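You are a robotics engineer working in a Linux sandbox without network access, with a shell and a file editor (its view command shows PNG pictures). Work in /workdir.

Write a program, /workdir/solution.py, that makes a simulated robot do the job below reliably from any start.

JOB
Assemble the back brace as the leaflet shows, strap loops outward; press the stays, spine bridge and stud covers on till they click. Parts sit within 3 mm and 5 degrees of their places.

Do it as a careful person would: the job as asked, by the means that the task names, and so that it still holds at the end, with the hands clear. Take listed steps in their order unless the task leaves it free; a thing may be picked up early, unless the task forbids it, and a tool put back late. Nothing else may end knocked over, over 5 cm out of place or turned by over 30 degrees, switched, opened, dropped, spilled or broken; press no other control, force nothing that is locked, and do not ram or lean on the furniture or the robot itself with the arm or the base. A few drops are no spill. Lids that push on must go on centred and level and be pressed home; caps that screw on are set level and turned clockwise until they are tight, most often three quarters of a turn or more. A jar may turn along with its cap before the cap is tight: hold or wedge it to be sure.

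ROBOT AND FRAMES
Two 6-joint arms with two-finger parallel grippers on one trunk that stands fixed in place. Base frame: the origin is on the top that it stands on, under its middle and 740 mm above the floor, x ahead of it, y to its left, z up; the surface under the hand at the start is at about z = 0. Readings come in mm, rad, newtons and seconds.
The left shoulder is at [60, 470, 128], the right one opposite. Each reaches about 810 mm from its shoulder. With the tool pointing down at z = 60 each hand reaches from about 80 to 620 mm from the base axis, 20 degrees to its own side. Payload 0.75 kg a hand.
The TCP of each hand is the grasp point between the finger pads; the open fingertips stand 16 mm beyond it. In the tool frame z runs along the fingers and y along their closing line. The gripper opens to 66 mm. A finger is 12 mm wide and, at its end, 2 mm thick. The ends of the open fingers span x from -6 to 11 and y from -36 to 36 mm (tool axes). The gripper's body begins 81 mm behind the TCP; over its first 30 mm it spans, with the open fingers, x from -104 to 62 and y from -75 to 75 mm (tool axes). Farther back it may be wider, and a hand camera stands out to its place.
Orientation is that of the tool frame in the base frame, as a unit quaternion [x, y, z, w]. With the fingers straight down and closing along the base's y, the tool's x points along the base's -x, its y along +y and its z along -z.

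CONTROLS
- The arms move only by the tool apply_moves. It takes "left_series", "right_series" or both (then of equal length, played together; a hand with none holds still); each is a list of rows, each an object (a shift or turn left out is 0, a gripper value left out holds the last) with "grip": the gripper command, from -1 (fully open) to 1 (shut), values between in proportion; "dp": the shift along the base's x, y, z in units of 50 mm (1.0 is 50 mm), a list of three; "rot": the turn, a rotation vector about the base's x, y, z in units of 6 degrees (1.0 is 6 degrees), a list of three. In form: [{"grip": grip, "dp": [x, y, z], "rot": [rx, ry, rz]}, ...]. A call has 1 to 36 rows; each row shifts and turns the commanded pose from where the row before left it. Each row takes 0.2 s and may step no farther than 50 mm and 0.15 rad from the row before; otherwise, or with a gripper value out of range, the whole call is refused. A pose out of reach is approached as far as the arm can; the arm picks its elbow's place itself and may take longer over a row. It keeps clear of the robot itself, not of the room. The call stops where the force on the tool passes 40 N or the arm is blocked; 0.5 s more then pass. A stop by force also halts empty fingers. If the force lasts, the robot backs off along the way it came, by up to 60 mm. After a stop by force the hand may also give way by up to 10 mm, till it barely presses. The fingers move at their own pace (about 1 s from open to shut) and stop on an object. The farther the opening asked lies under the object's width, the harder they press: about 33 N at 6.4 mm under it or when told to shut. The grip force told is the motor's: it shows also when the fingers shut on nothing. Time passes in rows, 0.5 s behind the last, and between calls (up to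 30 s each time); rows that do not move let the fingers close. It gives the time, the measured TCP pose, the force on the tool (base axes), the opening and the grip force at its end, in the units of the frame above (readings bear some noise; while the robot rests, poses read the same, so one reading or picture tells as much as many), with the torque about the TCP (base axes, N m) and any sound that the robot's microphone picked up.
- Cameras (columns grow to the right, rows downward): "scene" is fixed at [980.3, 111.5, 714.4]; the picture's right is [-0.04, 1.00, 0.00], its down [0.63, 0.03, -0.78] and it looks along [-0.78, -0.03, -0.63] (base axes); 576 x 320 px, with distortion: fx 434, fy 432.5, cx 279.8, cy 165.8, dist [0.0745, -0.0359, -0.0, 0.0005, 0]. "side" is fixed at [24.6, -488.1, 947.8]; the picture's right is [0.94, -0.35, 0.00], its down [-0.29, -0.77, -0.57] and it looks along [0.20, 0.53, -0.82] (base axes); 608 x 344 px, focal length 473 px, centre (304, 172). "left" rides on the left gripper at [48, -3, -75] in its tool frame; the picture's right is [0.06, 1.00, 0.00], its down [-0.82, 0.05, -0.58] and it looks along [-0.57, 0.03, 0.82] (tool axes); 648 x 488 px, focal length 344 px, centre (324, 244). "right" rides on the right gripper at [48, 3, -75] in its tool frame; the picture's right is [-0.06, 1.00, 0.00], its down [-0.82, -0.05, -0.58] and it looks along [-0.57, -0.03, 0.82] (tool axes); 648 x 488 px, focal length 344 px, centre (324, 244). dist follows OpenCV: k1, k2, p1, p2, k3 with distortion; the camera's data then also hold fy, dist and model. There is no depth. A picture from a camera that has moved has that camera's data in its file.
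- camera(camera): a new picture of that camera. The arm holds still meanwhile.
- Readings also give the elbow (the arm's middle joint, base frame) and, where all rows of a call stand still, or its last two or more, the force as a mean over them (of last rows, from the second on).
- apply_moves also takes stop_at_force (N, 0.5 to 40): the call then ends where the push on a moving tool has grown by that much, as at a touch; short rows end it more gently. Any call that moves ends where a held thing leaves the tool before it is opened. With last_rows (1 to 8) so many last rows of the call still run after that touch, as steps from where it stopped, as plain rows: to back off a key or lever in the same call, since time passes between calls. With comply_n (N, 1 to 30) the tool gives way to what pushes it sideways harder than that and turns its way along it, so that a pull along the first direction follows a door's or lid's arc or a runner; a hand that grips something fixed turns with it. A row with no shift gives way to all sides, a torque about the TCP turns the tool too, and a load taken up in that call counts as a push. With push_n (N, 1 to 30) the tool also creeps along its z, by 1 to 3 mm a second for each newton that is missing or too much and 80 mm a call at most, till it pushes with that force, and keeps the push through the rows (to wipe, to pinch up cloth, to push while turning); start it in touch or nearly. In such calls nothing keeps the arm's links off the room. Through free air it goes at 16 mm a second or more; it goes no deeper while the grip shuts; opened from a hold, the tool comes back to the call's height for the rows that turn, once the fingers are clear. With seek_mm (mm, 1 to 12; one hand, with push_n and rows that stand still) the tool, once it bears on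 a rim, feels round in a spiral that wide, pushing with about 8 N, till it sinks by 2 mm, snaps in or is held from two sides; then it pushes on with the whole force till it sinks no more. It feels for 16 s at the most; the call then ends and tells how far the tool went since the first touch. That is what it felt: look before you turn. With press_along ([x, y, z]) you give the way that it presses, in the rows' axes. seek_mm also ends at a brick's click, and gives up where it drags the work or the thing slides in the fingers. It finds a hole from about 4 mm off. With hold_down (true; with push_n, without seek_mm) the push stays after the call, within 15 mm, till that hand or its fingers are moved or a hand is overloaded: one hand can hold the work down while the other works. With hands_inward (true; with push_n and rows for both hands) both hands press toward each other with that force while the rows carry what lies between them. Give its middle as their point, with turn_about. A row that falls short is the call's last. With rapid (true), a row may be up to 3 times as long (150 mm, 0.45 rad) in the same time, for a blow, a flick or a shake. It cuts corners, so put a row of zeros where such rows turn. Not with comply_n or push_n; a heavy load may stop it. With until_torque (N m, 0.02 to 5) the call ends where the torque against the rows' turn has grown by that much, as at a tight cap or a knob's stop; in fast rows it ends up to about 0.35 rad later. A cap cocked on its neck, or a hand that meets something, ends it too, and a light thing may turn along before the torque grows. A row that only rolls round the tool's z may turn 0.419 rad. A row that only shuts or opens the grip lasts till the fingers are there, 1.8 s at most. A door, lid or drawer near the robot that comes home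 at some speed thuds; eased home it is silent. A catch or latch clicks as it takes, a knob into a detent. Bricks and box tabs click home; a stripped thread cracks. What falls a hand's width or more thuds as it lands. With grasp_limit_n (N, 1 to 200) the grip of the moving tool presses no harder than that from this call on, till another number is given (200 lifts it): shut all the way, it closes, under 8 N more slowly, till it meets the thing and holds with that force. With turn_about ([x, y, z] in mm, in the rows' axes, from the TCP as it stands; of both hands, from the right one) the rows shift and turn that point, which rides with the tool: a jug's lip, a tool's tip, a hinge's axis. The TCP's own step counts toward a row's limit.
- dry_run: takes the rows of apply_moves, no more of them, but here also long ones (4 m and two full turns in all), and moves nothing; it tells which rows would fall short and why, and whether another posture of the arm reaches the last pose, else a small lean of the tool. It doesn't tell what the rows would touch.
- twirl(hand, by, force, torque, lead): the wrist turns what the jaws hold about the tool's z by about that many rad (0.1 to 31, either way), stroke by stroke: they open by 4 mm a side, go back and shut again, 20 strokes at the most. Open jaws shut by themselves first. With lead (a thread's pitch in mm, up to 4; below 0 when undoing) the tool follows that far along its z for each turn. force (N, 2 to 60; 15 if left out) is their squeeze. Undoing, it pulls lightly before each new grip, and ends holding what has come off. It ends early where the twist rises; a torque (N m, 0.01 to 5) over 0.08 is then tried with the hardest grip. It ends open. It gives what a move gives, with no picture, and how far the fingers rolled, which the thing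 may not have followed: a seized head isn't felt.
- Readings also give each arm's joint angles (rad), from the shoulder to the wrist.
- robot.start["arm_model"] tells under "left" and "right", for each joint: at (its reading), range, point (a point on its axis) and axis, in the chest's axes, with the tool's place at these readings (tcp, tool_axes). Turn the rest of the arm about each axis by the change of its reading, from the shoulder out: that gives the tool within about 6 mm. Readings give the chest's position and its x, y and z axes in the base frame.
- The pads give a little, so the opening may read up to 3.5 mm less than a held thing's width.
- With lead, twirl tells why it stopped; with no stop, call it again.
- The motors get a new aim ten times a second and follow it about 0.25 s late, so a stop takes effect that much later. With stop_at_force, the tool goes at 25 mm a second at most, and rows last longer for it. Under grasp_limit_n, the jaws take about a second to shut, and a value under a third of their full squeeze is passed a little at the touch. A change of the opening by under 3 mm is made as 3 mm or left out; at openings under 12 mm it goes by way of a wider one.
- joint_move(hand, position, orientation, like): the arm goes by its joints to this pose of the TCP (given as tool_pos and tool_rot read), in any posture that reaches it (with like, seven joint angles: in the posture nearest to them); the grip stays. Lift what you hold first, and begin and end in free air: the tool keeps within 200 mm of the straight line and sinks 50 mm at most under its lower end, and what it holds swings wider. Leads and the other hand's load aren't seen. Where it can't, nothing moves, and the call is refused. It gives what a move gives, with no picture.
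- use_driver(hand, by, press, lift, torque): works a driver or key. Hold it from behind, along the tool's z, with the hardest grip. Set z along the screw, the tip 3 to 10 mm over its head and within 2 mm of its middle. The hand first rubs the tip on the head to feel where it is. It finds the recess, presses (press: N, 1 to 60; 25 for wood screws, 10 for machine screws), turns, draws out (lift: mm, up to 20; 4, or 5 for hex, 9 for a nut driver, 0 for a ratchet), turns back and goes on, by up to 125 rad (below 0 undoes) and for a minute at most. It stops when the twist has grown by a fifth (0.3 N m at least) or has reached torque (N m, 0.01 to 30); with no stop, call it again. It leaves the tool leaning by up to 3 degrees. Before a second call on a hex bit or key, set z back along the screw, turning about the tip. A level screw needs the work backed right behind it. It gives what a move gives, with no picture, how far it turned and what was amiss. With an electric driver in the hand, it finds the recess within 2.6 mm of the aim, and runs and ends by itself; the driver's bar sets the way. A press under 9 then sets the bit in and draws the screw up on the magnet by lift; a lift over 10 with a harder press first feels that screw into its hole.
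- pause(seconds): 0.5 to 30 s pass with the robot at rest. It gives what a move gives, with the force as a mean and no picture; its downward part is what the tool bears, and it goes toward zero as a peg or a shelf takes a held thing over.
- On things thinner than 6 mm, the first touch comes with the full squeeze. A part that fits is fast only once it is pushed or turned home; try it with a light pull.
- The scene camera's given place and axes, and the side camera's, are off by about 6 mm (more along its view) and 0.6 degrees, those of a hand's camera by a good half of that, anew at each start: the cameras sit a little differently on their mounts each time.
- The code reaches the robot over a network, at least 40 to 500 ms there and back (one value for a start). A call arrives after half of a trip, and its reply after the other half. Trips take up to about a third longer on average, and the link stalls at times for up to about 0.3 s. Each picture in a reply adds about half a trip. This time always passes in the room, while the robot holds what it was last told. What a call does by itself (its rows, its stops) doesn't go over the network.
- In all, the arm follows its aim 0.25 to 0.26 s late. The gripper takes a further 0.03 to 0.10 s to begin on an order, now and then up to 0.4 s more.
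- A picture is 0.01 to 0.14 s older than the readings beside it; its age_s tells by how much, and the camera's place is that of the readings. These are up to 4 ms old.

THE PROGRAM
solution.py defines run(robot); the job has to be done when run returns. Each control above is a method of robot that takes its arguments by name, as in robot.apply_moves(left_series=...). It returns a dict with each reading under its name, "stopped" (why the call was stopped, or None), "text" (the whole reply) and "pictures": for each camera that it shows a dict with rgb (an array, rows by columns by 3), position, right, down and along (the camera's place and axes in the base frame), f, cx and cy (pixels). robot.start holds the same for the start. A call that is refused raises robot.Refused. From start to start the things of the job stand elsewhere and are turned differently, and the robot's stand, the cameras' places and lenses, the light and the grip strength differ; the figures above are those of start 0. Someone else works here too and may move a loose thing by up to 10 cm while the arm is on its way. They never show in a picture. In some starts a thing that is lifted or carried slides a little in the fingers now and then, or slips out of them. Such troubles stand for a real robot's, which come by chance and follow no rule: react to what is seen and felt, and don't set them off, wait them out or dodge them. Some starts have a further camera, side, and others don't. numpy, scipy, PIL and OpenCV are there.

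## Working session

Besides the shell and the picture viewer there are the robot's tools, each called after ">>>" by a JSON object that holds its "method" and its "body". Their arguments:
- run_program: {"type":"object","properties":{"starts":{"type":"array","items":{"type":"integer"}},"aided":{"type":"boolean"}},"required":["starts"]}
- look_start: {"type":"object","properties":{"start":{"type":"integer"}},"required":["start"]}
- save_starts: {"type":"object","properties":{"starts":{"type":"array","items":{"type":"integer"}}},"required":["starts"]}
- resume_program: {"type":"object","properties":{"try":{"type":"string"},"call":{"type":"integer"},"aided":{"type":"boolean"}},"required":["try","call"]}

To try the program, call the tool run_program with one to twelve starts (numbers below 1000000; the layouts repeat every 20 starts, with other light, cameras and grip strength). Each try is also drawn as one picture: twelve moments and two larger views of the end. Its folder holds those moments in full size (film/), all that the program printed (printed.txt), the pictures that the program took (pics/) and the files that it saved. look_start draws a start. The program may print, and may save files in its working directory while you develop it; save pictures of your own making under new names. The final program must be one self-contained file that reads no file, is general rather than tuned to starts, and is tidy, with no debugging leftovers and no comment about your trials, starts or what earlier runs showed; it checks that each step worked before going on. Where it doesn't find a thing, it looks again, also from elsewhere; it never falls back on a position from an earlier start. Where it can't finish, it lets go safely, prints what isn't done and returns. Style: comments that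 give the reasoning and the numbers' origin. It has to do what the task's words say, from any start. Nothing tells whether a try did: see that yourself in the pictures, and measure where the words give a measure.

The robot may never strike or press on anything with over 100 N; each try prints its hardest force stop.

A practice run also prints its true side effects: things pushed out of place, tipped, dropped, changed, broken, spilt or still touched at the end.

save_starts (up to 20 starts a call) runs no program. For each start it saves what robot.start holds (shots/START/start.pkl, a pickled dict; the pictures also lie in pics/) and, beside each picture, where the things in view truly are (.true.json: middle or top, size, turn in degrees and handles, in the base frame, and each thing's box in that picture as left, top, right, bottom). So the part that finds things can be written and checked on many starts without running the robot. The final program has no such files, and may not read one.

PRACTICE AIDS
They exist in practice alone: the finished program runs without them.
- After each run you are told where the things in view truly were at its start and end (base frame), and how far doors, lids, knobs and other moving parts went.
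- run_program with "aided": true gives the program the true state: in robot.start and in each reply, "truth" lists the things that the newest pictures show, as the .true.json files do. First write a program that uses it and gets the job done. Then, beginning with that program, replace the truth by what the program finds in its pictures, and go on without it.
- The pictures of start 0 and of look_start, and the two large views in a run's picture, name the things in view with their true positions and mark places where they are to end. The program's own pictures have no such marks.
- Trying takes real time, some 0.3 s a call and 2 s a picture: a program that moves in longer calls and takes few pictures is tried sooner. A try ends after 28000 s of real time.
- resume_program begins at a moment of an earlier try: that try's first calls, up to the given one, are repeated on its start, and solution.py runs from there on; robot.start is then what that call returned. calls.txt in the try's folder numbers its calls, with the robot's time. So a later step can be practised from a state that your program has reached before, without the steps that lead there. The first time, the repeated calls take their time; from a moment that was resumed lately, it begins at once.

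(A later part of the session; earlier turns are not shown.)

```bash
cd /workdir && cat src/i_plan.py; sed -n 1,260p src/j_job.py
```

```text
# ----------------------------------------------------------------------------------------------
# Planning: which hand takes a part, where, and at what lean.
# ----------------------------------------------------------------------------------------------

PITCHES = np.array([0, 10, -10, 18, -18, 26, 34]) * DEG  # a lean lengthens the reach
TABLE_BACK = -340.0  # nothing is laid down behind this line, a hand's width from the table's edge
RELEASE = 7.0  # mm by which the jaws open beyond a part


class Grip:
    """A way for the fingers to be at a kind of part; tool is the tool's pose in the part's frame."""

    def __init__(self, spot, opening, yaw, pitch, cost):
        axes = leaning(yaw, pitch)
        # A leaning fingertip reaches lowest with one corner of its 10 mm wide end.
        self.toe = TIP - 5 * np.sign(axes[2, 0].round(2)) * X
        self.tool = pose(spot + Z * (axes @ (TIP - self.toe))[2] - axes @ TIP, axes)
        self.opening, self.width = opening, opening - RELEASE
        self.drop = max(2 - spot[2], 0)  # it is let go this much early, to keep the tips 2 mm off the ground
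        self.cost = cost + (pitch / (20 * DEG)) ** 2 + (spot[0] / 50) ** 2
        self.label = (round(spot[0]), float(spot[2]), round(yaw / DEG), round(pitch / DEG))  #DEBUG


def grips_for(kind):
    """Ways to hold it between the fingers.  For a tumbled part those at the turning leans come last."""
    holds = [(x, width, 0) for x, width in kind.grips] + [(0, kind.size[0], np.pi / 2)] * (kind.axis is X)
    grips = [Grip(np.array([x, 0, depth]), width + RELEASE, yaw + flip, pitch, 2 * kind.depths.index(depth))
             for (x, width, yaw), depth, flip, pitch in
             itertools.product(holds, kind.depths, (0, np.pi) if kind.turns == 1 else (0,), PITCHES)]
    x, width = kind.grips[-1]
    return grips + [Grip(np.array([x, 0, kind.depths[0]]), width + RELEASE, *lean, 0) for lean in TURNING if kind.turned]


def touches_for(kind):
    """Ways to have the fingertips 1 mm over its top: apart where it is wide enough, which steadies
    it and leaves room for post or pin, and with their lowest corners on its middle."""
    touches = []
    for quarter, pitch in itertools.product(range({0: 1, 1: 4, 2: 2}[kind.turns]), PITCHES):
        touch = Grip(Z * (kind.size[2] + 1), 22 if kind.size[1 - quarter % 2] > 30 else 0, quarter * np.pi / 2, pitch, 0)
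        touch.tool[:2, 3] -= apply(touch.tool, touch.toe)[:2]
        touches.append(touch)
    return touches


def ways(arm, poses, grips, room, entry=None):
    """For each grip with which the arm can take a part at one of the poses, or with an entry given
    put it there: a cost, the best of the poses, and the room that the fingers have."""
    found = {}
    for grip in grips:
        hand, options = hand_at(grip.opening), []
        for T in poses:
            tool = T @ grip.tool if entry is None else raised(T @ grip.tool, grip.drop)
            stretch = max(arm.stretch(tool), arm.stretch(raised(tool, (entry or 0) + RUN_IN)))
            margin = room.margin(apply(tool, hand)) if stretch < WRIST_REACH else 0
            if margin:
                out = unit((tool[:3, 3] - arm.shoulder())[:2])
                options.append(((max(stretch - 530, 0) / 25) ** 2 + 9 / margin + 0.3 * (tool[:2, 0] @ out), T, margin))
        for option in sorted(options, key=lambda option: option[0]):
            tool = option[1] @ grip.tool
            if arm.reaches(tool) and arm.reaches(arm.hover(tool) if entry is None else raised(tool, entry + RUN_IN)):
                found[grip] = option
                break
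    return found


class Transfer:
    """One hand's way of taking a part from one pose to another."""

    def __init__(self, arm, grip, start, end):
        self.arm, self.grip = arm, grip
        self.cost = grip.cost + start[0] + end[0]
        self.start, self.margin, self.end = start[1], start[2], end[1]


def cheapest(arm, starts, ends):
    transfers = [Transfer(arm, grip, starts[grip], ends[grip]) for grip in starts if grip in ends]
    return min(transfers, key=lambda transfer: transfer.cost, default=None)


def free_spots(kind, room, near):
    """Level, empty places for a part, those first that lie nearest to all the given points."""
    length, width, _ = kind.size
    border = np.array([length / 2 + 8, width / 2 + 8]) + 16 * (kind is CARRIER or bool(kind.turned))  # for a loop, or to roll
    patch = np.stack(np.meshgrid(*(np.linspace(-b, b, int(b) + 1) for b in border), 0), -1).reshape(-1, 3)
    grid = itertools.product(np.arange(-330, 0, 12), np.arange(-300, 301, 12))
    for x, y in sorted(grid, key=lambda spot: np.linalg.norm(np.array(near)[:, :2] - spot, axis=1).max()):
        for yaw in np.array([90, 0, 45, 135] if kind.turns else [0]) * DEG:
            points = apply(level(x, y, 0, yaw), patch)
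            heights = room.heights[cells(points)]
            if np.ptp(heights) < 0.1 and heights[0] < BOARD_TOP + 0.1 and points[:, 0].min() > TABLE_BACK:
                yield level(x, y, heights[0], yaw)


def swing(kind, T, share):
    """How far the hand has gone that lays over a part standing on end at T, by that share of the way."""
    grip, foot = apply(T, [[kind.grips[-1][0], 0, kind.size[2] / 2], [kind.size[0] / 2, 0, kind.size[2] / 2]])
    # The fingertips reach 7 mm past the point about which the part turns between them.
    return (rot(T[:3, 1] * share * (np.pi - QUARTER)) - np.eye(3)) @ (grip - foot) + Z * 8 * share


def rightings(arm, kind, grips, room):
    """The ways to set a tumbled part down the right way up, on the open board in front of the arm."""
    if kind.upright.turns:
        spots, yaws = itertools.islice(free_spots(kind, room, [(-150, arm.side * 190)]), 0, 150, 5), (0, 180)
    else:
        spots, yaws = itertools.islice(free_spots(kind, room, [(-110, arm.side * 190)]), 0, 60, 12), range(0, 360, 15)
    poses = [spot @ level(0, 0, 0, yaw * DEG) @ kind.release for spot in spots for yaw in yaws]
    found = {}
    for grip in grips if tilt_of(kind.release) < 60 * DEG else grips[-len(TURNING):]:
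        usable = [T for T in poses if kind is not kind.upright.flipped or ways(arm, [pose(swing(kind, T, 1)) @ T], [grip], room, 0)]
        found.update(ways(arm, usable, [grip], room, 0))
    return found


def plan(arms, part, place, room, grips):
    """The next transfer of the part, and whether it ends at the place, or for a tumbled part in a
    righting.  Where no one grip serves at both ends, the part is first laid down where the
    other hand, or another grip, can take it."""
    kind = part.kind
    starts = {arm: ways(arm, kind.alike(part.pose), grips, room) for arm in arms}
    if kind.turned:
        ends = {arm: rightings(arm, kind, grips, room) for arm in arms}
    else:
        ends = {arm: ways(arm, kind.alike(place), grips, room, kind.entry) for arm in arms}
    if not any(ends.values()):
        raise Trouble(f"there is no room for the hand where the {kind.name} has to go")
    options = [(transfer.cost, transfer, True) for arm in arms if (transfer := cheapest(arm, starts[arm], ends[arm]))]
    if any(starts.values()) and min((option[0] for option in options), default=99) > 14:
        near = [(-110, 0)] if kind.turned else [arm.shoulder() for arm in arms]
        for spot in itertools.islice(free_spots(kind, room, near), 0, 120, 3):
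            puts = {arm: ways(arm, kind.alike(spot), starts[arm], room, 0) for arm in arms}
            takes = {arm: ways(arm, kind.alike(spot), ends[arm], room) for arm in arms}
            legs = [min(filter(None, transfers), key=lambda transfer: transfer.cost, default=None) for transfers in
                    ([cheapest(arm, starts[arm], puts[arm]) for arm in arms], [cheapest(arm, takes[arm], ends[arm]) for arm in arms])]
            if all(legs):
                options.append((legs[0].cost + legs[1].cost + 2, legs[0], False))
                if len(options) > 6:
                    break
    return min(options, key=lambda option: option[0])[1:] if options else (None, False)


def plan_touch(arms, part, room, touches, shift=np.zeros(3)):
    """The arm, touch and tool pose with which to bear on the part's top, there and after the shift."""
    options = []
    for arm in arms:
        for touch, (cost, alike, _) in ways(arm, part.kind.alike(part.pose), touches, room).items():
            end = pose(shift) @ alike @ touch.tool
            if arm.reaches(end) and room.margin(apply(end, hand_at(touch.opening))):
                options.append((cost + touch.cost, arm, touch, alike))
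    return min(options, key=lambda option: option[0])[1:] if options else None


def plan_drag(arms, part, room):
    """For a part that lies too close to something to be gripped: the shortest shift over free ground
    that gives the fingers room, and the touch that drags it there."""
    kind = part.kind
    below = apply(part.pose, underside(kind))
    grips = [grip for grip in grips_for(kind) if grip.cost < 2]
    angles = yaw_of(part.pose) + np.arange(0, 360, 30) * DEG
    for wanted, distance, angle in itertools.product(room.MARGINS[:0:-1], (30, 45, 60, 90, 120), angles):
        shift = rot(Z * angle) @ X * distance
        way = below + unit(shift) * np.arange(8, distance + 12, 4)[:, None, None]
        if (room.heights[cells(way)] < way[..., 2] + 3.5).all():  # a fitted height is good to 2 mm
            found = [ways(arm, kind.alike(pose(shift) @ part.pose), grips, room) for arm in arms]
            if any(option[2] >= wanted for options in found for option in options.values()):
                if touch := plan_touch(arms, part, room, touches_for(kind), shift):
                    return touch, shift
    return None

# ----------------------------------------------------------------------------------------------
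# The job.
# ----------------------------------------------------------------------------------------------

ORIGIN = np.eye(4)
TRIES = 12  # for each step
CARRYING = 14.0  # mm a row; a part that falls out at this pace does not roll far
# Where to aim on the next try if a part has come down on top of its guide.  The guides take in
# misses of about 1.3 mm, and the arm's scatter alone makes a second try at the middle worthwhile.
RETRIES = 1.2 * np.array([(0, 0), (0, 0), (1, 0), (-1, 0), (0, 1), (0, -1), (2, 0), (-2, 0), (0, 0)])


class Job:
    def __init__(self, robot):
        self.robot = robot  #DEBUG
        self.arms = [Arm(robot, hand) for hand in ("left", "right")]
        self.random = np.random.default_rng(1)
        self.ground = stamped(np.zeros(MAP_CELLS, np.float32), [(JIG, ORIGIN), (PANEL, ORIGIN)])
        self.tall = np.zeros(MAP_CELLS, np.float32)
        self.panel = ORIGIN  # it has up to a millimetre of play in its jig
        self.loose, self.fitted = [], {}  # fitted: the part for each finished step's number
        self.suspects = []  # spots at which a part was thought to be but could not be taken
        self.busy = None  # the arm that is not parked

    # What is where.

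    def parts(self, but=None):
        return [part for part in self.loose + list(self.fitted.values()) if part is not but]

    def undone(self):
        return [number for number in range(len(STEPS)) if number not in self.fitted]

    def bodies(self, but=None):
        return [(PANEL, self.panel)] + [part.body for part in self.parts(but)]

    def room(self, but=None, daring=False):
        """Daring takes 2 mm off all sides of the low things, which a finger can slide down along."""
        heights = stamped(self.ground, [part.body for part in self.parts(but)])
        return Room(np.maximum(cv2.erode(heights, np.ones((5, 5))) if daring else heights, self.tall))

    def look(self, arm):
        view = arm.look()
        self.debug_view(view)  #DEBUG
        return view

    # Getting about.

    def park(self, arm):
        arm.follow([arm.solve(arm.base @ pose((230, arm.side * 400, 260), leaning(-arm.side * 20 * DEG)))], opening=FULL_OPENING)

    def use(self, arm):
        """Only one hand is over the work at a time."""
        if self.busy not in (None, arm):
            self.withdraw(self.busy)
            self.park(self.busy)
        self.busy = arm

    def off_mast(self, arm, T):
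        """T, moved ahead till the hand can turn all round without meeting the mast."""
        x, y, _ = apply(inv(arm.stand()), T[:3, 3])
        return pose(X * max(np.sqrt(max(190 ** 2 - y ** 2, 0)) - x, 0)) @ T

    def rise(self, arm, height):
        """The first 20 mm are straight up, out of whatever is round the fingers."""
        now = arm.tool()
        if apply(now, TIP)[2] < height - 3:
            first = arm.straight(arm.overhead(now, min(height, apply(now, TIP)[2] + 20)), pitch=7)
            arm.follow(first + [arm.solve(arm.overhead(now, height), first[-1])], rest=0, shift=20.0)

    def withdraw(self, arm):
        """Up and away from the mast: from there the hand can go anywhere."""
        self.rise(arm, 150)
        clear = arm.overhead(self.off_mast(arm, arm.tool()), 150)
        if np.linalg.norm(gap(clear, arm.tool())[:2]) > 5:
            arm.slide(clear, rest=0)

    def travel(self, arm, goal, load=np.zeros((0, 3)), opening=None):
        """Takes the hand to the goal on the lowest level on which the way is free, so that a part
        that slips out has not far to fall.  The load is points of that part, in the tool frame."""
        self.use(arm)
        room, now = self.room(), arm.tool()
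        points = np.vstack([hand_at(max(arm.opening, opening or 0)), load])
        last = arm.solve(goal)
        for height, detour in itertools.product((55, 80, 125, 150, 180, 220), (False, True)):
            up, over = (arm.overhead(T, height) for T in (now, goal))
            path = [arm.solve(up, arm.joints), arm.solve(over, last)]
            if detour:
                path[1:1] = [arm.solve(arm.overhead(self.off_mast(arm, T), height), near) for T, near in zip((up, over), path)]
            stations = np.vstack([np.linspace(a, b, int(np.abs(b - a).max() / 0.02) + 2) for a, b in zip(path, path[1:])])
            ends = min(room.margin(apply(T, points), above=10) for T in (up, over))
            within = all(arm.chain.within(joints, 0.03) for joints in path[1:-1])
            if ends and within and all(room.margin(apply(arm.tool(joints), points), above=10) >= ends for joints in stations):
                break
        self.debug_say(arm, f"travel {height} {detour}") if height > 55 or detour else None  #DEBUG
        self.rise(arm, height)
        lower = gap(over, goal)[2] > 2
        arm.follow(path[1:], opening=opening, rest=1 if lower else 2, shift=CARRYING if len(load) else ROW_SHIFT)
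        if arm.astray:
            arm.take_aim()
            arm.follow(path[-1:], rest=2)
        if lower:
            arm.slide(goal, rest=2)

    # Calibrating and surveying.

    def sight_panel(self, view):
        fit, camera = view.arm.sight(view)
        if fit.seen > 50 and fit.support > 0.7:
            view.arm.learn(view, fit, camera)

    def telling_view(self, arm, like):
        """Of 60 poses from which the camera sees the panel, the one that tells most about the arm."""
        options = []
        for _ in range(5000):
            yaw, pitch, roll, x, y, distance = self.random.uniform((-170, -20, -25, -50, -20, 160), (60, 35, 25, 30, 80, 260))
            axes = leaning(arm.side * yaw * DEG, pitch * DEG) @ rot(X * roll * DEG)
            # The middle of the strip that the fingers leave free lies 14 degrees off the tool's axis.
            eye = np.array([x, arm.side * y, PANEL_TOP]) - axes @ unit([-0.25, 0, 1]) * distance
            tool = pose(eye - axes @ arm.finger_mount[:3, 3], axes)
            if tool[2, 3] > 95 and -190 < tool[0, 3] < 20 and arm.reaches(tool):
                joints = arm.solve(tool)
                camera, rates = arm.camera(joints)
                pixels = Edges(like, PANEL, ORIGIN, camera=camera).rates(camera[:3, 3])[:, :6]
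                information = pixels.T @ pixels
                information = np.linalg.solve(np.eye(6) + information @ arm.UNEXPLAINED, information)
                gain = np.linalg.slogdet(np.eye(6) + information @ rates @ arm.covariance @ rates.T)[1]
                options.append((gain * (len(pixels) > 150), joints))
            if len(options) == 60:
                break
        return max(options, key=lambda option: option[0])[1]

    def calibrate(self, arm):
        """Finds the panel, and learns the arm's errors from six more views of it."""
        self.use(arm)
        for x, y, yaw in ((340, 100, 55), (300, 170, 90), (340, 170, 20), (240, 100, 40), (320, 300, 90)):
            arm.follow([arm.solve(pose((x, arm.side * y, 215), leaning(-arm.side * yaw * DEG, 5 * DEG)))], rest=2)
            view = self.look(arm)
            found = find_panel(view)
            if found:
                break
        else:
            raise Trouble("the panel is not to be seen")
        panel = view.camera @ inv(found[1])
        arm.base = inv(level(*panel[:2, 3], 0, yaw_of(panel)))
        arm.learn(view, *found)
        for _ in range(6):
            arm.follow([self.telling_view(arm, view)], rest=2)
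            view = self.look(arm)
            self.sight_panel(view)

    def sweep(self, arm, variation=np.zeros(2)):
        """Five views that cover the arm's half of the table; each shows a strip 145 mm wide."""
        self.use(arm)
        self.withdraw(arm)
        views = []
        for y, z, pitch in ((110, 205, 8), (190, 235, 0), (300, 235, 0), (410, 235, 0), (520, 235, 0)):
            spot = np.array([295, y, z]) + np.r_[variation, 0]
            tool = arm.base @ pose(spot * [1, arm.side, 1], leaning(-arm.side * 90 * DEG, pitch * DEG))
            arm.follow([arm.solve(tool)], opening=FULL_OPENING, rest=2)
            views.append(self.look(arm))
            self.debug_mark(survey=True)  #DEBUG
        return views

    def take_stock(self, views):
        """Finds everything afresh, beginning where it was last seen or was meant to go."""
        shoulders = [arm.chain.shoulder for arm in self.arms]
        self.tall = tall_things(self.arms[0].stand(), shoulders, find_basket(views))

        def refit(part, *sigmas):
            spot = part.pose[:3, 3]
            return Fit(nearest(views, spot), part.kind.shape, part.pose, doubt(part.pose, sigmas), around(self.parts(part), spot))

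        def exposed(part):
            return not any(other.top > part.top + 3 and covered(part.pose[:3, 3], other) for other in self.fitted.values())

        doubted = [number for number, part in self.fitted.items()
                   if not part.kind.clicks and exposed(part) and not refit(part, 0.7, 0.7, 0.3, 0.3, 0.3, 0.5).good]
        search = Search(views, [STEPS[number][0] for number in self.undone() + doubted], list(self.fitted.values()), self.suspects)
        for part in self.loose:
            search.offer(part.kind, refit(part, 2, 2, 0.2, 0.2, 0.2, 2))
        for kind, place in (STEPS[number] for number in self.undone()[:1]):
            search.offer(kind, refit(Part(kind, self.panel @ place), 4, 1.5, kind.entry / 4, 1, 2, 1.5))
        self.loose = search.found
        # The arms' feet have bright rims, and what lay so close to one would be out of reach anyway.
        feet = [(drum(*arm.shoulder()[:2], 150, 100), ORIGIN) for arm in self.arms]
        search.comb(stamped(self.ground, self.bodies()[1:]), stamped(self.tall, feet) > 8)
        # A fitted part may merely lie in shadow.  It has come off only if one too many lies about.
        for number in doubted:
            kind = STEPS[number][0]
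            if sum(part.kind.upright is kind for part in self.loose) > sum(STEPS[other][0] is kind for other in self.undone()):
                del self.fitted[number]
        self.debug_stock()  #DEBUG

    def survey(self, views=()):
        """Looks the table over, and again from farther out and in for as long as a part is missing."""
        for ahead in (0, 80, -60):
            if ahead or not views:
                variation = self.random.uniform((-20, 0), (20, 50)) + [ahead, 0]
                arms = sorted(self.arms, key=lambda arm: arm is not self.busy)
                views = [*views] + [view for arm in arms for view in self.sweep(arm, variation)]
            self.take_stock(views)
            if len(self.loose) == len(self.undone()):
                break

    # Taking a part.

    def approach(self, arm, part, tool, opening, shift=2.5):
        """Hovers over a part and looks at it, since it may have been moved.  The tool's pose is given
        for where the part was last seen, and returned for where it is now."""
        hover = arm.hover(tool)
        wide = self.room().margin(apply(hover, hand_at(FULL_OPENING)), above=10) == Room.MARGINS[-1]
        self.travel(arm, hover, opening=FULL_OPENING if wide else opening)
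        view, others = self.look(arm), self.bodies(part)
        # One view alone could take a shadow's edge for the part's, so the old pose has the first say.
        for reach in (0.8, shift):
            kind, fit = fit_stance([view], part.kind, *part.pose[:2, 3], yaw_of(part.pose), stamped(self.ground, others[1:]),
                                   others, shift=reach, turn=reach * 0.75, before=part.pose)
            if fit.quality > 0.8:
                break
        self.debug_fit("lying", part.pose, fit, view)  #DEBUG
        if not fit.good:
            self.suspects.append(part.pose[:3, 3])
            raise Trouble(f"the {part.kind.name} is no longer where it was")
        if kind is not part.kind or kind.turns and abs(gap(fit.pose, part.pose)[5]) > 15 * DEG:
            part.kind, part.pose = kind, fit.pose
            raise Trouble(f"the {kind.name} lies otherwise than it seemed to")
        seen = kind.spun_like(fit.pose, part.pose)
        tool, part.pose = seen @ inv(part.pose) @ tool, seen
        if arm.stretch(raised(tool, RUN_IN)) > WRIST_REACH + 6:
            raise Trouble(f"the {part.kind.name} has got out of reach")
        self.travel(arm, raised(tool, RUN_IN), opening=opening)
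        return tool

    def check_width(self, arm, grip, part):
        if not -4 < arm.opening - grip.width < 1:  # the pads give by up to 3.5 mm
            raise Trouble(f"the {part.kind.name} is not between the fingers")

    def pick(self, part, transfer):
        """Returns the part's pose in the tool frame."""
        arm, grip = transfer.arm, transfer.grip
        opening = grip.opening + (5 if transfer.margin == Room.MARGINS[-1] else 0)
        part.pose = transfer.start
        target = self.approach(arm, part, transfer.start @ grip.tool, opening)
        for _ in range(3):  # now and then a joint sticks on the way down and takes the fingers aside
            miss = arm.settle(target)
            self.debug_say(arm, "down", miss)  #DEBUG
            if np.hypot(*miss[:2]) < 2 or miss[2] < -3:
                break
        if np.abs(miss).max() > 3:
            raise Trouble(f"the fingers met something on the way down to the {part.kind.name}")
        arm.jaws(0)
        self.debug_say(arm, "shut")  #DEBUG
        if arm.opening < 2:
            self.suspects.append(part.pose[:3, 3])
        self.check_width(arm, grip, part)
        # Shutting brings the part into the middle between the pads, and square with them.
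        off = gap(inv(arm.tool()) @ target @ inv(grip.tool), inv(grip.tool))
        return nudged(inv(grip.tool), off * [1, 0, 1, 0, 1, 0])
```

```bash
cd /workdir && sed -n 260,520p src/j_job.py; cat dev/harness.py dev/stub.sh dev/build.py
```

```text
    def drag(self, part, room):
        """Draws a part into the open under the fingertips."""
        found = plan_drag(self.arms, part, room)
        if not found:
            self.suspects.append(part.pose[:3, 3])
            raise Trouble(f"the fingers cannot get at the {part.kind.name}")
        (arm, touch, alike), shift = found
        self.debug_say(arm, f"drag {touch.label} {shift}")  #DEBUG
        target = self.approach(arm, part, alike @ touch.tool, touch.opening)
        arm.jaws(touch.opening)
        arm.lower(raised(target, -1), touch.toe)
        start, joints = arm.tool(), arm.joints
        for share in np.arange(0, 1.7, 5 / np.linalg.norm(shift)):  # the soft arm trails the farther, the harder it drags
            joints = arm.solve(pose(shift * share) @ start, joints)
            arm.push(joints, 8)
            went = gap(arm.tool(), start)[:3] * [1, 1, 0]
            self.debug_say(arm, "dragged", went)  #DEBUG
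            if went @ shift > shift @ shift:
                break
        arm.relax()
        part.pose = pose(went) @ part.pose
        self.approach(arm, part, pose(went) @ target, touch.opening, shift=6.0)

    # Putting it on.

    def see_held(self, view, part, held):
        """The part's pose in the tool frame.  The pads fix it sideways; between them it may have slid
        or swung.  Of a stay just one end shows, which is too little to follow a large slide by; such
        a stay misses its pocket and is picked up anew."""
        tool = view.arm.tool(view.joints)
        sigmas = (0.7, 0.15, 0.6, 0.4, 1, 0.3) if part.kind.tint == WHITE else (3, 0.25, 3, 0.7, 5, 0.6)
        lever = shifting(tool[:3, 3], (tool @ held)[:3, 3])
        fit = Fit([view], part.kind.shape, tool @ held, lever @ doubt(tool, sigmas, apply(tool, TIP)) @ lever.T)
        self.debug_fit("held", tool @ held, fit, view)  #DEBUG
        return inv(tool) @ fit.pose if fit.good else held

    def see_place(self, view, kind, place, held):
        """How what carries a place is shifted: the carrier under a pulley, else the panel."""
        fit = Fit([view], PANEL, self.panel, doubt(self.panel, (0.8, 0.8, 0.2, 0.05, 0.05, 0.3)), self.bodies()[1:] + [held])
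        self.debug_fit("panel", self.panel, fit, view, False)  #DEBUG
        if fit.seen > 30 and fit.support > 0.7:
            self.panel = level(*fit.pose[:2, 3], 0, yaw_of(fit.pose))
        if kind is not PULLEY:
            return self.panel
        number = next(n for n, (other, T) in enumerate(STEPS) if other is CARRIER and T[1, 3] == place[1, 3])
        carrier, seat = self.fitted[number], self.panel @ STEPS[number][1]
        fit = Fit([view], CARRIER.shape, seat, doubt(seat, (0.6, 0.6, 0.2, 0.2, 0.1, 0.5)), self.bodies(carrier) + [held])
        self.debug_fit("carrier", seat, fit, view, False)  #DEBUG
        carrier.pose = level(*fit.pose[:2, 3], seat[2, 3], yaw_of(fit.pose)) if fit.good else seat
        return carrier.pose @ inv(STEPS[number][1])

    def let_go(self, arm, grip):
        arm.relax()
        arm.jaws(grip.opening)
        self.rise(arm, HOVER)

    def lay_over(self, arm, kind, T):
        """Takes the top of a standing part along an arc to the ground, bearing on it lightly so that
        its foot stays where it is and it turns between the pads."""
        start, joints = arm.tool(), arm.joints
        for share in np.linspace(0, 1, 13):
            joints = arm.solve(pose(swing(kind, T, share)) @ start, joints)
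            arm.push(joints, 5)
            self.debug_say(arm, "swung", arm.miss(pose(swing(kind, T, share)) @ start, TIP))  #DEBUG

    def put(self, part, transfer, held, final):
        """Lowers the part onto its guide, or onto a free spot, and lets go of it there."""
        arm, grip, kind = transfer.arm, transfer.grip, part.kind
        entry, end = kind.entry if final else 0, transfer.end
        self.travel(arm, raised(end @ inv(held), entry + RUN_IN), apply(held, kind.shape.hull))
        self.forget_clicks()
        for retry in RETRIES if final else RETRIES[:2]:
            self.check_width(arm, grip, part)
            if not kind.turned:  # at so large a lean there is no room to make up for a swing in the fingers
                view = self.look(arm)
                held = self.see_held(view, part, held)
            if final:
                end = self.see_place(view, kind, transfer.end, (kind.shape, arm.tool() @ held)) @ transfer.end
            along = 2.5 if kind.tint == WHITE else 1  # a stay's pocket takes in more that way, and it is seen less well
            target = end @ pose((retry[0] * along, retry[1], 0)) @ inv(held)
            if arm.stretch(raised(target, entry + RUN_IN)) > WRIST_REACH + 6 or tilt_of(held @ grip.tool) > 15 * DEG:
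                raise Trouble(f"the {kind.name} has slid too far in the fingers")
            # The fingertips stop short of the ground if the part sits higher in them than planned.
            stop = max(grip.drop + (apply(grip.tool, grip.toe) - apply(inv(held), grip.toe))[2], 0) if grip.drop else 0
            height = arm.lower(target, held[:3, 3], entry, stop)
            self.debug_say(arm, f"lowered {height:.1f}")  #DEBUG
            if height < max(min(entry / 2, 5), stop + 3):
                if kind is kind.upright.flipped and tilt_of(end) > 60 * DEG:
                    self.lay_over(arm, kind, end)
                part.pose = end
                return self.let_go(arm, grip)
            arm.slide(raised(target, entry + RUN_IN), rest=2, shift=12.0)
        raise Trouble(f"the {kind.name} would not go on")

    def carry(self, part, transfer, final):
        """A part that is still in the hand when something goes wrong is laid back where it was."""
        arm, grip = transfer.arm, transfer.grip
        held = self.pick(part, transfer)
        self.loose.remove(part)
        try:
            self.put(part, transfer, held, final)
        except Trouble:
            if 3 < arm.opening < grip.opening - 2:
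                self.travel(arm, raised(part.pose @ inv(held), RUN_IN), apply(held, part.kind.shape.hull))
                arm.lower(part.pose @ inv(held), stop=grip.drop and 1)
                self.let_go(arm, grip)
            raise
        finally:
            self.loose.append(part)

    def check_seated(self, arm, part, place):
        """Looks whether the part sits at its place; one that has yet to click stands a little proud."""
        arm.jaws(FULL_OPENING)
        view = self.look(arm)
        fit = Fit([view], part.kind.shape, part.pose, doubt(part.pose, (1, 1, 1.5, 1, 1, 0.7)), self.bodies(part))
        self.debug_fit("seated", part.pose, fit, view)  #DEBUG
        # The long white and purple parts always fit to 0.95 or better; shadows leave the others less clear.
        clear = fit.quality > 0.75 if part.kind.tint in (WHITE, PURPLE) else fit.good
        if not clear or not self.seated(Part(part.kind, fit.pose), place):
            raise Trouble(f"the {part.kind.name} does not sit at its place")
        part.plain = part.kind.tint == WHITE and not shows_inlay(view, Part(part.kind, fit.pose))

    def seated(self, part, place):
        if part.kind.turned:
            return False
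        beside, above = part.kind.misfit(part.pose, self.panel @ place)
        # A stay rides on its pocket's wall when it is 2.5 mm out; what is on a pin cannot be so far out.
        return beside < (2.5 if part.kind.tint == WHITE else 3.5) and above < (5 if part.kind.clicks else 3.5)

    def touch_for(self, part, tries):
        found = plan_touch(self.arms, part, self.room(), self.varied(touches_for(part.kind), tries))
        if not found:
            raise Trouble(f"the fingers cannot get on top of the {part.kind.name}")
        return found

    def press_home(self, part, tries):
        """Presses on the part's top, harder each time, till it clicks."""
        arm, touch, alike = self.touch_for(part, tries)
        target = raised(alike @ touch.tool, -1)
        self.travel(arm, raised(target, RUN_IN + 6), opening=touch.opening)
        arm.jaws(touch.opening)
        height = arm.lower(target, touch.toe, 3, -3)
        self.debug_say(arm, f"touch {arm.hand} {touch.label} {height:.1f}")  #DEBUG
        # Before it clicks a part stands up to 2 mm proud; a stay with one end beside its pocket, 2.7.
        if -2.4 < height < 2.2 + tries / 2 and not self.clicked():
            # The robot breaks off at 40 N, but a quarter of a second late; that is kept for a stiff part.
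            arm.press([12, 16, 20, 24, 27, 30, 32, 34, 34, 35, 35] + [48] * (tries > 0))
        self.debug_say(arm, "pushed", arm.miss(target, touch.toe))  #DEBUG
        arm.relax()
        self.rise(arm, HOVER)
        if not self.clicked() and part.plain:
            part.kind = part.kind.flipped
            raise Trouble(f"the {part.kind.name} did not click, and shows its underside")
        if not self.clicked():
            raise Trouble(f"the {part.kind.name} did not click")

    def forget_clicks(self):
        for arm in self.arms:
            arm.clicks = 0

    def clicked(self):
        return any(arm.clicks for arm in self.arms)

    def varied(self, grips, tries):
        """What went wrong once is tried in another way."""
        for grip in grips:
            grip.cost += self.random.uniform(0, 2 * tries)
        return grips

    def fit_part(self, number, tries):
        kind, place = STEPS[number]
        # A part that has fallen onto the panel is in the way and goes first.  Else parts from the left
        # go to the places on the left, which come first.
        part = max((part for part in self.loose if part.kind.upright is kind), default=None,
                   key=lambda part: (-min(np.linalg.norm(gap(part.pose, place)[:2]), 15), (np.abs(part.pose[:2, 3]) < 130).all(), part.pose[1, 3]))
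        if part is None:
            raise Trouble(f"no {kind.name} is to be seen")
        if self.seated(part, place):  # so says the survey, from afar
            arm, touch, alike = self.touch_for(part, tries)
            self.travel(arm, arm.hover(alike @ touch.tool))
            self.check_seated(arm, part, place)
        for _ in range(8):
            if self.seated(part, place):
                break
            room = self.room(part, daring=tries > 3)
            transfer, final = plan(self.arms, part, place, room, self.varied(grips_for(part.kind), tries))
            self.debug_plan(number, part, transfer, final)  #DEBUG
            if transfer is None:
                self.drag(part, room)
            elif final and part.kind.turned:
                self.carry(part, transfer, False)
                part.kind, part.pose = part.kind.turned, part.pose @ inv(part.kind.release)
            else:
                self.carry(part, transfer, final)
                if final:
                    self.check_seated(transfer.arm, part, place)
        else:
            raise Trouble(f"the {kind.name} could not be brought to its place")
        if kind.clicks:
            part.pose = self.panel @ place
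            if not self.clicked():  # a soft catch takes as the part is set down
                self.press_home(part, tries)
            self.forget_clicks()
        self.loose.remove(part)
        self.fitted[number] = part

    def begin(self):
        for arm in self.arms:
            self.park(arm)
        views = []
        for arm in self.arms:
            self.calibrate(arm)
            for view in self.sweep(arm):
                self.sight_panel(view)
                views.append(view)
        for view in views:
            view.camera = view.arm.camera(view.joints)[0]
        self.survey(views)

    def step(self, number):
        """Does that step, and first any before it that turn out to have come undone."""
        for tries in range(TRIES):
            try:
                if tries:
                    self.free_hand()
                # The covers will hide the pulleys, so all is looked over once more before they go on.
                if tries or STEPS[number][0] is COVER and STEPS[number - 1][0] is PULLEY:
                    self.survey()
                while number not in self.fitted:
                    self.fit_part(self.undone()[0], tries)
                return
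            except Trouble as trouble:
                print(f"Step {number + 1}: {trouble}.")
        raise Trouble(f"step {number + 1} failed {TRIES} times")

    def free_hand(self):
        self.busy.relax()
        self.busy.jaws(min(self.busy.opening + RELEASE, FULL_OPENING))

    def finish(self):
        """Lets go, takes the hand clear of the work and tells what is left to do."""
        for move in (self.free_hand, lambda: self.withdraw(self.busy), lambda: self.park(self.busy)):
            with contextlib.suppress(Trouble):
                if self.busy:
                    move()
        left = [f"{STEPS[number][0].name} (step {number + 1})" for number in self.undone()]
        print("Not fitted: " + ", ".join(left) + "." if left else "The brace is assembled.")


def run(robot):
    job = Job(robot)
    try:
        job.begin()
        for number in range(len(STEPS)):
            job.step(number)
    except Trouble as trouble:
        print(f"Giving up: {trouble}.")
    finally:
        job.finish()
from exp import *
cv2.setNumThreads(1)
import exp,os,time,sys
LOG=open('log.txt','w',buffering=1) if '/runs/' in os.getcwd() else sys.stdout
import builtins,core
def print(*a): builtins.print(*a,file=LOG)
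def both(*a): print(*a); builtins.print(*a)
def brief(*a):
    print(*a)
    if 'injected' not in str(a[0]): builtins.print(str(a[0])[:70])
core.print=brief
def star(k): return '^' if k is k.upright.flipped else '*'*k.stances.index(k)
Job.debug_plan=lambda self,n,p,t,final: print(n,p.kind.name+star(p.kind),p.pose[:3,3].round(),t and (t.arm.hand,t.grip.label,round(float(t.cost),1),final))
def dv(self,view):
    KEPT.append(keep(view)); KEPT[-1]['call']=self.robot.n; KEPT[-1]['bodies']=[(p.kind.name,p.pose) for p in self.parts()]; KEPT[-1]['rgb']=cv2.imencode('.png',view.rgb)[1]
    if not self.loose and not self.fitted: KEPT[-1]['view']=view
def dfit(self,what,T,fit,view,picture=True):
    d=inv(T)@fit.pose
    print('  ',what,f'#{len(KEPT)-1}',fit.count,round(fit.support,2),round(fit.weakest,2),pose6(d).round(1),'z %.1f'%fit.pose[2,3])
    KEPT[-1].setdefault('fits',[]).append((what,fit.pose,T))
    if picture: cv2.imwrite(f'fit_{len(KEPT)-1:03d}_{what}.jpg',draw(view,[fit],1.5))
Job.debug_view=dv; Job.debug_fit=dfit
Job.debug_mark=lambda self,**k: KEPT[-1].update(k)
TR=[]; OFFSET=[0]; import resource
Arm.debug_trace=lambda self,m: TR.append(m.round(1).tolist())
def dsay(self,a,t,miss=None):
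    print('  ',t,f'@{self.robot.n}','z %.1f'%tip(a)[2],'F',a.force.round(0),'w',a.opening,'' if miss is None else miss.round(1),a.reply['stopped'] or '',a.reply.get('heard') or '',str(TR).replace(' ','') if TR else ''); TR.clear()
Job.debug_say=dsay
Job.debug_stock=lambda self: print('   stock',len(self.loose),'of',19-len(self.fitted),[(p.kind.name[:1]+p.kind.name[-3:]+star(p.kind),*p.pose[:3,3].round().astype(int).tolist(),round(tilt_of(p.pose)/DEG)) for p in self.loose if not self.fitted or self.undone() and p.kind.upright is STEPS[self.undone()[0]][0]])
import core
NAMES={k:v for k,v in vars(core).items() if isinstance(v,(Kind,Shape))}
NAMES.pop('stay',None)
NAMES.update(CAP_ON_SIDE=CAP.stances[1],CAP_UPSIDE_DOWN=CAP.stances[2],PULLEY_ON_EDGE=PULLEY.stances[1])
for _n,_k in list(NAMES.items()):
    if isinstance(_k,Kind) and _k.upright.turns:
        if _k.flipped: NAMES[_n+'^']=_k.flipped
        for _i,_s in enumerate(s for s in _k.stances[1:] if s is not _k.flipped): NAMES[_n+'*'*(_i+1)]=_s
Rec.shapes={id(v):(v,k) for k,v in NAMES.items()}
def save(job):
    for j in KEPT:
        if 'view' in j: j['camera']=j.pop('view').camera
    pickle.dump(dict(views=KEPT,offset=OFFSET[0],stands=[a.stand() for a in job.arms]),open('views.pkl','wb'))
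def ck(job,name):
    checkpoint(job.robot,name,job)
def load_ck(robot,run,name):
    import glob
    return restore(robot,glob.glob(f'/workdir/runs/{run}/ck_*_{name}.pkl')[0],NAMES)
DROP=dict(armed=False,done=set(),steps=(),rng=None)
_rows,_put=Arm.rows,Job.put
def rows(self,rows):
    side=np.linalg.norm(sum((np.array(r.get('dp',[0,0,0.]))[:2]*50 for r in rows),np.zeros(2)))
    if DROP['armed'] and side>50 and len(rows)>3:
        DROP['armed']=False; k=int(DROP['rng'].integers(len(rows)//4,len(rows)-1)); rows=[dict(r) for r in rows[:k+3]]
        rows[k]['grip']=1-2*(self.opening+9)/66; _rows(self,rows); r=_rows(self,[{'grip':1}]); r['stopped']='injected'; return r
    return _rows(self,rows)
def put(self,part,transfer,held,final):
    n=self.undone()[0]
    if n in DROP['steps'] and n not in DROP['done']: DROP['done'].add(n); DROP['armed']=True
    try: return _put(self,part,transfer,held,final)
    finally: DROP['armed']=False
Arm.rows,Job.put=rows,put
def force_flip(job,n):
    """practice only: lays an upright part on its back"""
    kind=STEPS[n][0]; part=max((p for p in job.loose if p.kind is kind),key=lambda p:p.pose[1,3]); real=kind.flipped
    kind.add_upside_down(kind.shape,real.grips,kind.depths[0]+2*(kind is CARRIER)); part.kind=kind.flipped; part.kind.size=kind.size
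    stances=part.kind.stances=[part.kind]
    try:
        for _ in range(4):
            t,final=plan(job.arms,part,STEPS[n][1],job.room(part),grips_for(part.kind)); job.debug_plan(n,part,t,final)
            job.carry(part,t,False)
            if final: break
    except Trouble as e: both('flip',e)
    kind.flipped=real; part.kind=kind; job.free_hand(); job.survey()
def drive(robot,resume=None,until=19,drops=(),seed=0,flips=()):
    DROP.update(steps=drops,rng=np.random.default_rng(int(abs(robot.start['left_tool_pos'][0])*10)+seed))
    t=time.process_time(); job=load_ck(Rec(robot),resume[0],f's{resume[1]}') if resume else Job(Rec(robot))
    OFFSET[0]=job.robot.n; job.__dict__.setdefault('suspects',[]); job.loose=list(job.loose)
    for p in job.parts(): p.__dict__.setdefault('plain',False)
    for a in job.arms: a.__dict__.setdefault('astray',False)
    try:
        if resume and len(resume)>2:  # from any call of that step on
            job.robot.n=OFFSET[0]=resume[2]
            for a in job.arms: a.note(robot.start); a.take_aim()
            job.busy=min(job.arms,key=lambda a:abs(a.tool()[1,3])+3*a.tool()[2,3]); job.free_hand(); job.survey()
        if not resume: job.begin(); save(job)
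        for n in range(resume[1] if resume else 0,until): 
            ck(job,f's{n}')
            if n in flips: force_flip(job,n)
            job.step(n)
    except Trouble as e: both('GIVING UP',e)
    finally:
        job.finish()
        save(job); both('done',len(job.fitted),'cpu',round(time.process_time()-t),'MB',resource.getrusage(0).ru_maxrss//1024)
#!/bin/bash
# usage: stub.sh [drive arguments]
printf "import sys; sys.path.insert(0,'/workdir/dev')\nfrom harness import *\ndef run(robot): drive(robot,$1)\n" > /workdir/solution.py
import glob,re,sys
parts=[''.join(l for l in open(p) if '#DEBUG' not in l).strip('\n') for p in sorted(glob.glob('/workdir/src/*.py'))]
text=parts[0]+'\n\n'+'\n\n\n'.join(parts[1:])+'\n'
text=re.sub(r'\n{4,}','\n\n\n',text)
compile(text,'solution.py','exec')
open(sys.argv[1] if len(sys.argv)>1 else '/workdir/solution.py','w').write(text)
print(len(text.splitlines()),'lines; longest',max(map(len,text.splitlines())),'debug' in text.lower())
```

```bash
cd /workdir && head -8 runs/035_start19/log.txt | cut -c1-300; sed -n 20,26p runs/035_start19/log.txt | cut -c1-300; ls runs/035_start19 | head -50
```

```text
4 spine bridge^ [-155.   -0.   16.] ('left', (-40, 2.5, 0, 50), 10.1, True)
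   lying #0 107 0.99 1.0 [-0.3  0.   0.1 -0.  -0.5  0. ] z 16.5
   down @284 z 21.2 F [-1.  2.  0.] w 40.6 [ 1.7 -2.8  1.4]   
   down @289 z 23.1 F [-1.  1.  3.] w 40.6 [ 0.9 -0.8 -0.6]   
   shut @290 z 22.3 F [-1.  0.  1.] w 0.0    
flip the spine bridge is not between the fingers
   stock 15 of 15 [('sdge', -156, -25, 16, 0)]
4 spine bridge [-156.  -25.   16.] ('left', (0, 2.5, 0, 10), 3.3, True)
5 pulley carrier^ [ 25. 176.  17.] ('left', (-42, 1.0, 180, 0), 3.8, False)
   lying #14 221 0.9 0.72 [ 0.2  0.2 -0.   0.2 -0.3 -0.1] z 16.8
   down @388 z 16.9 F [ 0. -1.  3.] w 48.0 [ 0.8 -0.1  0.7]   
   shut @389 z 17.0 F [0. 1. 4.] w 34.7    
   lowered 1.4 @399 z 1.8 F [-1. -1.  2.] w 34.7    [[1.1,-0.7,-1.4]]
5 pulley carrier^ [-282.  156.    0.] ('left', (-57, 1.0, 180, -35), 7.8, True)
   travel 220 True @402 z 72.3 F [-1. -0. -2.] w 42.8    
calls.txt
ck_0275_s4.pkl
ck_0378_s5.pkl
ck_0564_s6.pkl
film
film.png
fit_000_lying.jpg
fit_011_lying.jpg
fit_012_held.jpg
fit_013_seated.jpg
fit_014_lying.jpg
fit_015_lying.jpg
fit_026_lying.jpg
fit_037_lying.jpg
fit_038_held.jpg
fit_039_seated.jpg
log.pkl
log.txt
pics
printed.txt
solution.py
views.pkl
```

```bash
cd /workdir && grep -h -A6 "spine bridge.*(-\?30," runs/*/log.txt | cut -c1-160 | head -40; grep -h "spine bridge" runs/03*/log.txt | cut -c1-140 | sort | uniq -c | sort -rn | head -50
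```

```text
4 spine bridge [-155.    0.   16.] ('left', (-30, 2.5, 0, 10), 3.8, True)
   lying #36 185 0.99 1.0 [-0.4  0.2  0.8 -0.   0.2  0. ] z 17.2
   down @288 z 20.6 F [-1.  0.  2.] w 42.9 [0.1 0.2 0. ]   
   shut @289 z 20.2 F [ 0. -0.  8.] w 30.2    
Step 5: the left arm was stopped: injected.
   stock 15 of 15 [('sdge', -40, -8, 21, 0)]
4 spine bridge [-40.  -8.  21.] ('right', (-30, 2.5, 0, 18), 4.4, True)
   lying #47 179 0.99 1.0 [-0.7 -0.1  0.2  0.2  0.  -0.1] z 21.0
   down @327 z 24.9 F [-2. -3.  2.] w 42.9 [1.  1.7 0.1]   
   shut @328 z 25.2 F [-2. -3.  0.] w 29.6    
   held #48 143 0.97 0.96 [ 0.   0.1  0.  -0.1 -0.6 -0.6] z 55.9
   panel #48 189 0.97 0.9 [ 0.6  0.7 -0.2  0.   0.   0.2] z -0.2
   lowered 2.9 @345 z 28.4 F [-3. -5. 10.] w 29.6    [[-1.5,-0.6,-11.1],[-1.0,0.2,-8.2],[-0.6,0.1,-7.1],[-0.1,0.4,-6.1],[-0.1,0.4,-5.9],[-0.5,0.5,-4.8],[-0.3,1.
--
4 spine bridge [-44.  -6.  21.] ('left', (30, 2.5, 0, 10), 4.2, True)
   lying #47 130 0.99 1.0 [-0.8 -0.4  0.6 -0.2  0.3  0.1] z 21.3
   down @326 z 22.6 F [-3.  6.  1.] w 43.1 [ 0.4 -1.2  2. ]   
   shut @327 z 22.8 F [-3.  4.  0.] w 30.7    
   held #48 114 0.99 1.0 [-0.1 -0.3  0.9  0.1  0.1  0.2] z 57.2
   panel #48 149 0.91 0.66 [ 0.   1.3 -0.2  0.  -0.   0. ] z -0.2
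   lowered 2.1 @342 z 23.7 F [-5.  5.  8.] w 30.4    [[1.3,-1.1,-8.8],[0.9,-1.0,-6.2],[0.5,-0.8,-4.4],[0.1,-0.0,-2.3],[0.1,0.1,-2.2],[-0.0,0.1,-2.1]]
--
4 spine bridge [-155.   -0.   16.] ('left', (-30, 2.5, 0, 10), 3.7, True)
   lying #36 177 0.99 1.0 [-0.4  0.2  0.7 -0.1  0.1  0. ] z 17.1
   down @281 z 19.9 F [2. 0. 3.] w 42.9 [-0.2 -0.5  0.6]   
   shut @282 z 19.5 F [-0. -1.  5.] w 29.6    
Step 5: the left arm was stopped: injected.
   stock 15 of 15 [('sdge', -112, -4, 12, 0)]
4 spine bridge [-112.   -4.   12.] ('left', (30, 5.5, 0, 26), 7.4, True)
   lying #47 131 0.93 0.76 [-0.4 -0.3 -0.3  0.2  0.6  0.3] z 11.6
   down @322 z 19.0 F [ 1. -0.  2.] w 42.9 [ 0.4  0.1 -0.2]   
   shut @323 z 17.5 F [0. 1. 6.] w 30.4    
   held #48 115 0.78 0.48 [-0.1  0.5 -0.1  0.6  0.5 -0.8] z 53.5
   panel #48 153 0.96 0.81 [-0.  -0.2 -0.2  0.  -0.   0. ] z -0.2
   lowered 3.0 @339 z 30.9 F [0. 2. 7.] w 30.4    [[0.3,-0.3,-8.2],[0.0,-0.0,-8.1],[-0.3,0.1,-6.7],[-0.2,0.9,-6.2],[0.1,0.9,-5.2],[-0.4,1.3,-3.1],[-0.4,1.4,-3.0
      3 Not fitted: long stay (step 2), short stay (step 3), short stay (step 4), spine bridge (step 5), pulley carrier (step 6), pulley carrier (st
      2 Not fitted: short stay (step 4), spine bridge (step 5), pulley carrier (step 6), pulley carrier (step 7), pulley (step 8), pulley (step 9), 
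      1 flip the spine bridge is not between the fingers
      1 Not fitted: short stay (step 3), short stay (step 4), spine bridge (step 5), pulley carrier (step 6), pulley carrier (step 7), pulley (step 
      1 Not fitted: long stay (step 1), long stay (step 2), short stay (step 3), short stay (step 4), spine bridge (step 5), pulley carrier (step 6)
      1 4 spine bridge^ [-155.   -0.   16.] ('left', (-40, 2.5, 0, 50), 10.1, True)
      1 4 spine bridge [-44.  -6.  21.] ('left', (30, 2.5, 0, 10), 4.2, True)
      1 4 spine bridge [-40.  -8.  21.] ('right', (-30, 2.5, 0, 18), 4.4, True)
      1 4 spine bridge [-36.  -0.  21.] ('right', (0, 2.5, 0, 10), 3.6, True)
      1 4 spine bridge [-156.  -25.   16.] ('left', (0, 2.5, 0, 10), 3.3, True)
      1 4 spine bridge [-155.   -0.   17.] ('right', (0, 2.5, 0, 10), 3.3, True)
      1 4 spine bridge [-155.   -0.   16.] ('left', (0, 2.5, 0, 10), 3.3, True)
      1 4 spine bridge [-155.   -0.   16.] ('left', (-30, 2.5, 0, 10), 3.7, True)
      1 4 spine bridge [-155.    0.   17.] ('right', (0, 2.5, 0, 10), 3.3, True)
      1 4 spine bridge [-155.    0.   16.] ('right', (0, 2.5, 0, 10), 3.3, True)
      1 4 spine bridge [-155.    0.   16.] ('left', (0, 2.5, 0, 10), 3.3, True)
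      1 4 spine bridge [-155.    0.   16.] ('left', (-30, 2.5, 0, 10), 3.8, True)
      1 4 spine bridge [-112.   -4.   12.] ('left', (30, 5.5, 0, 26), 7.4, True)
```

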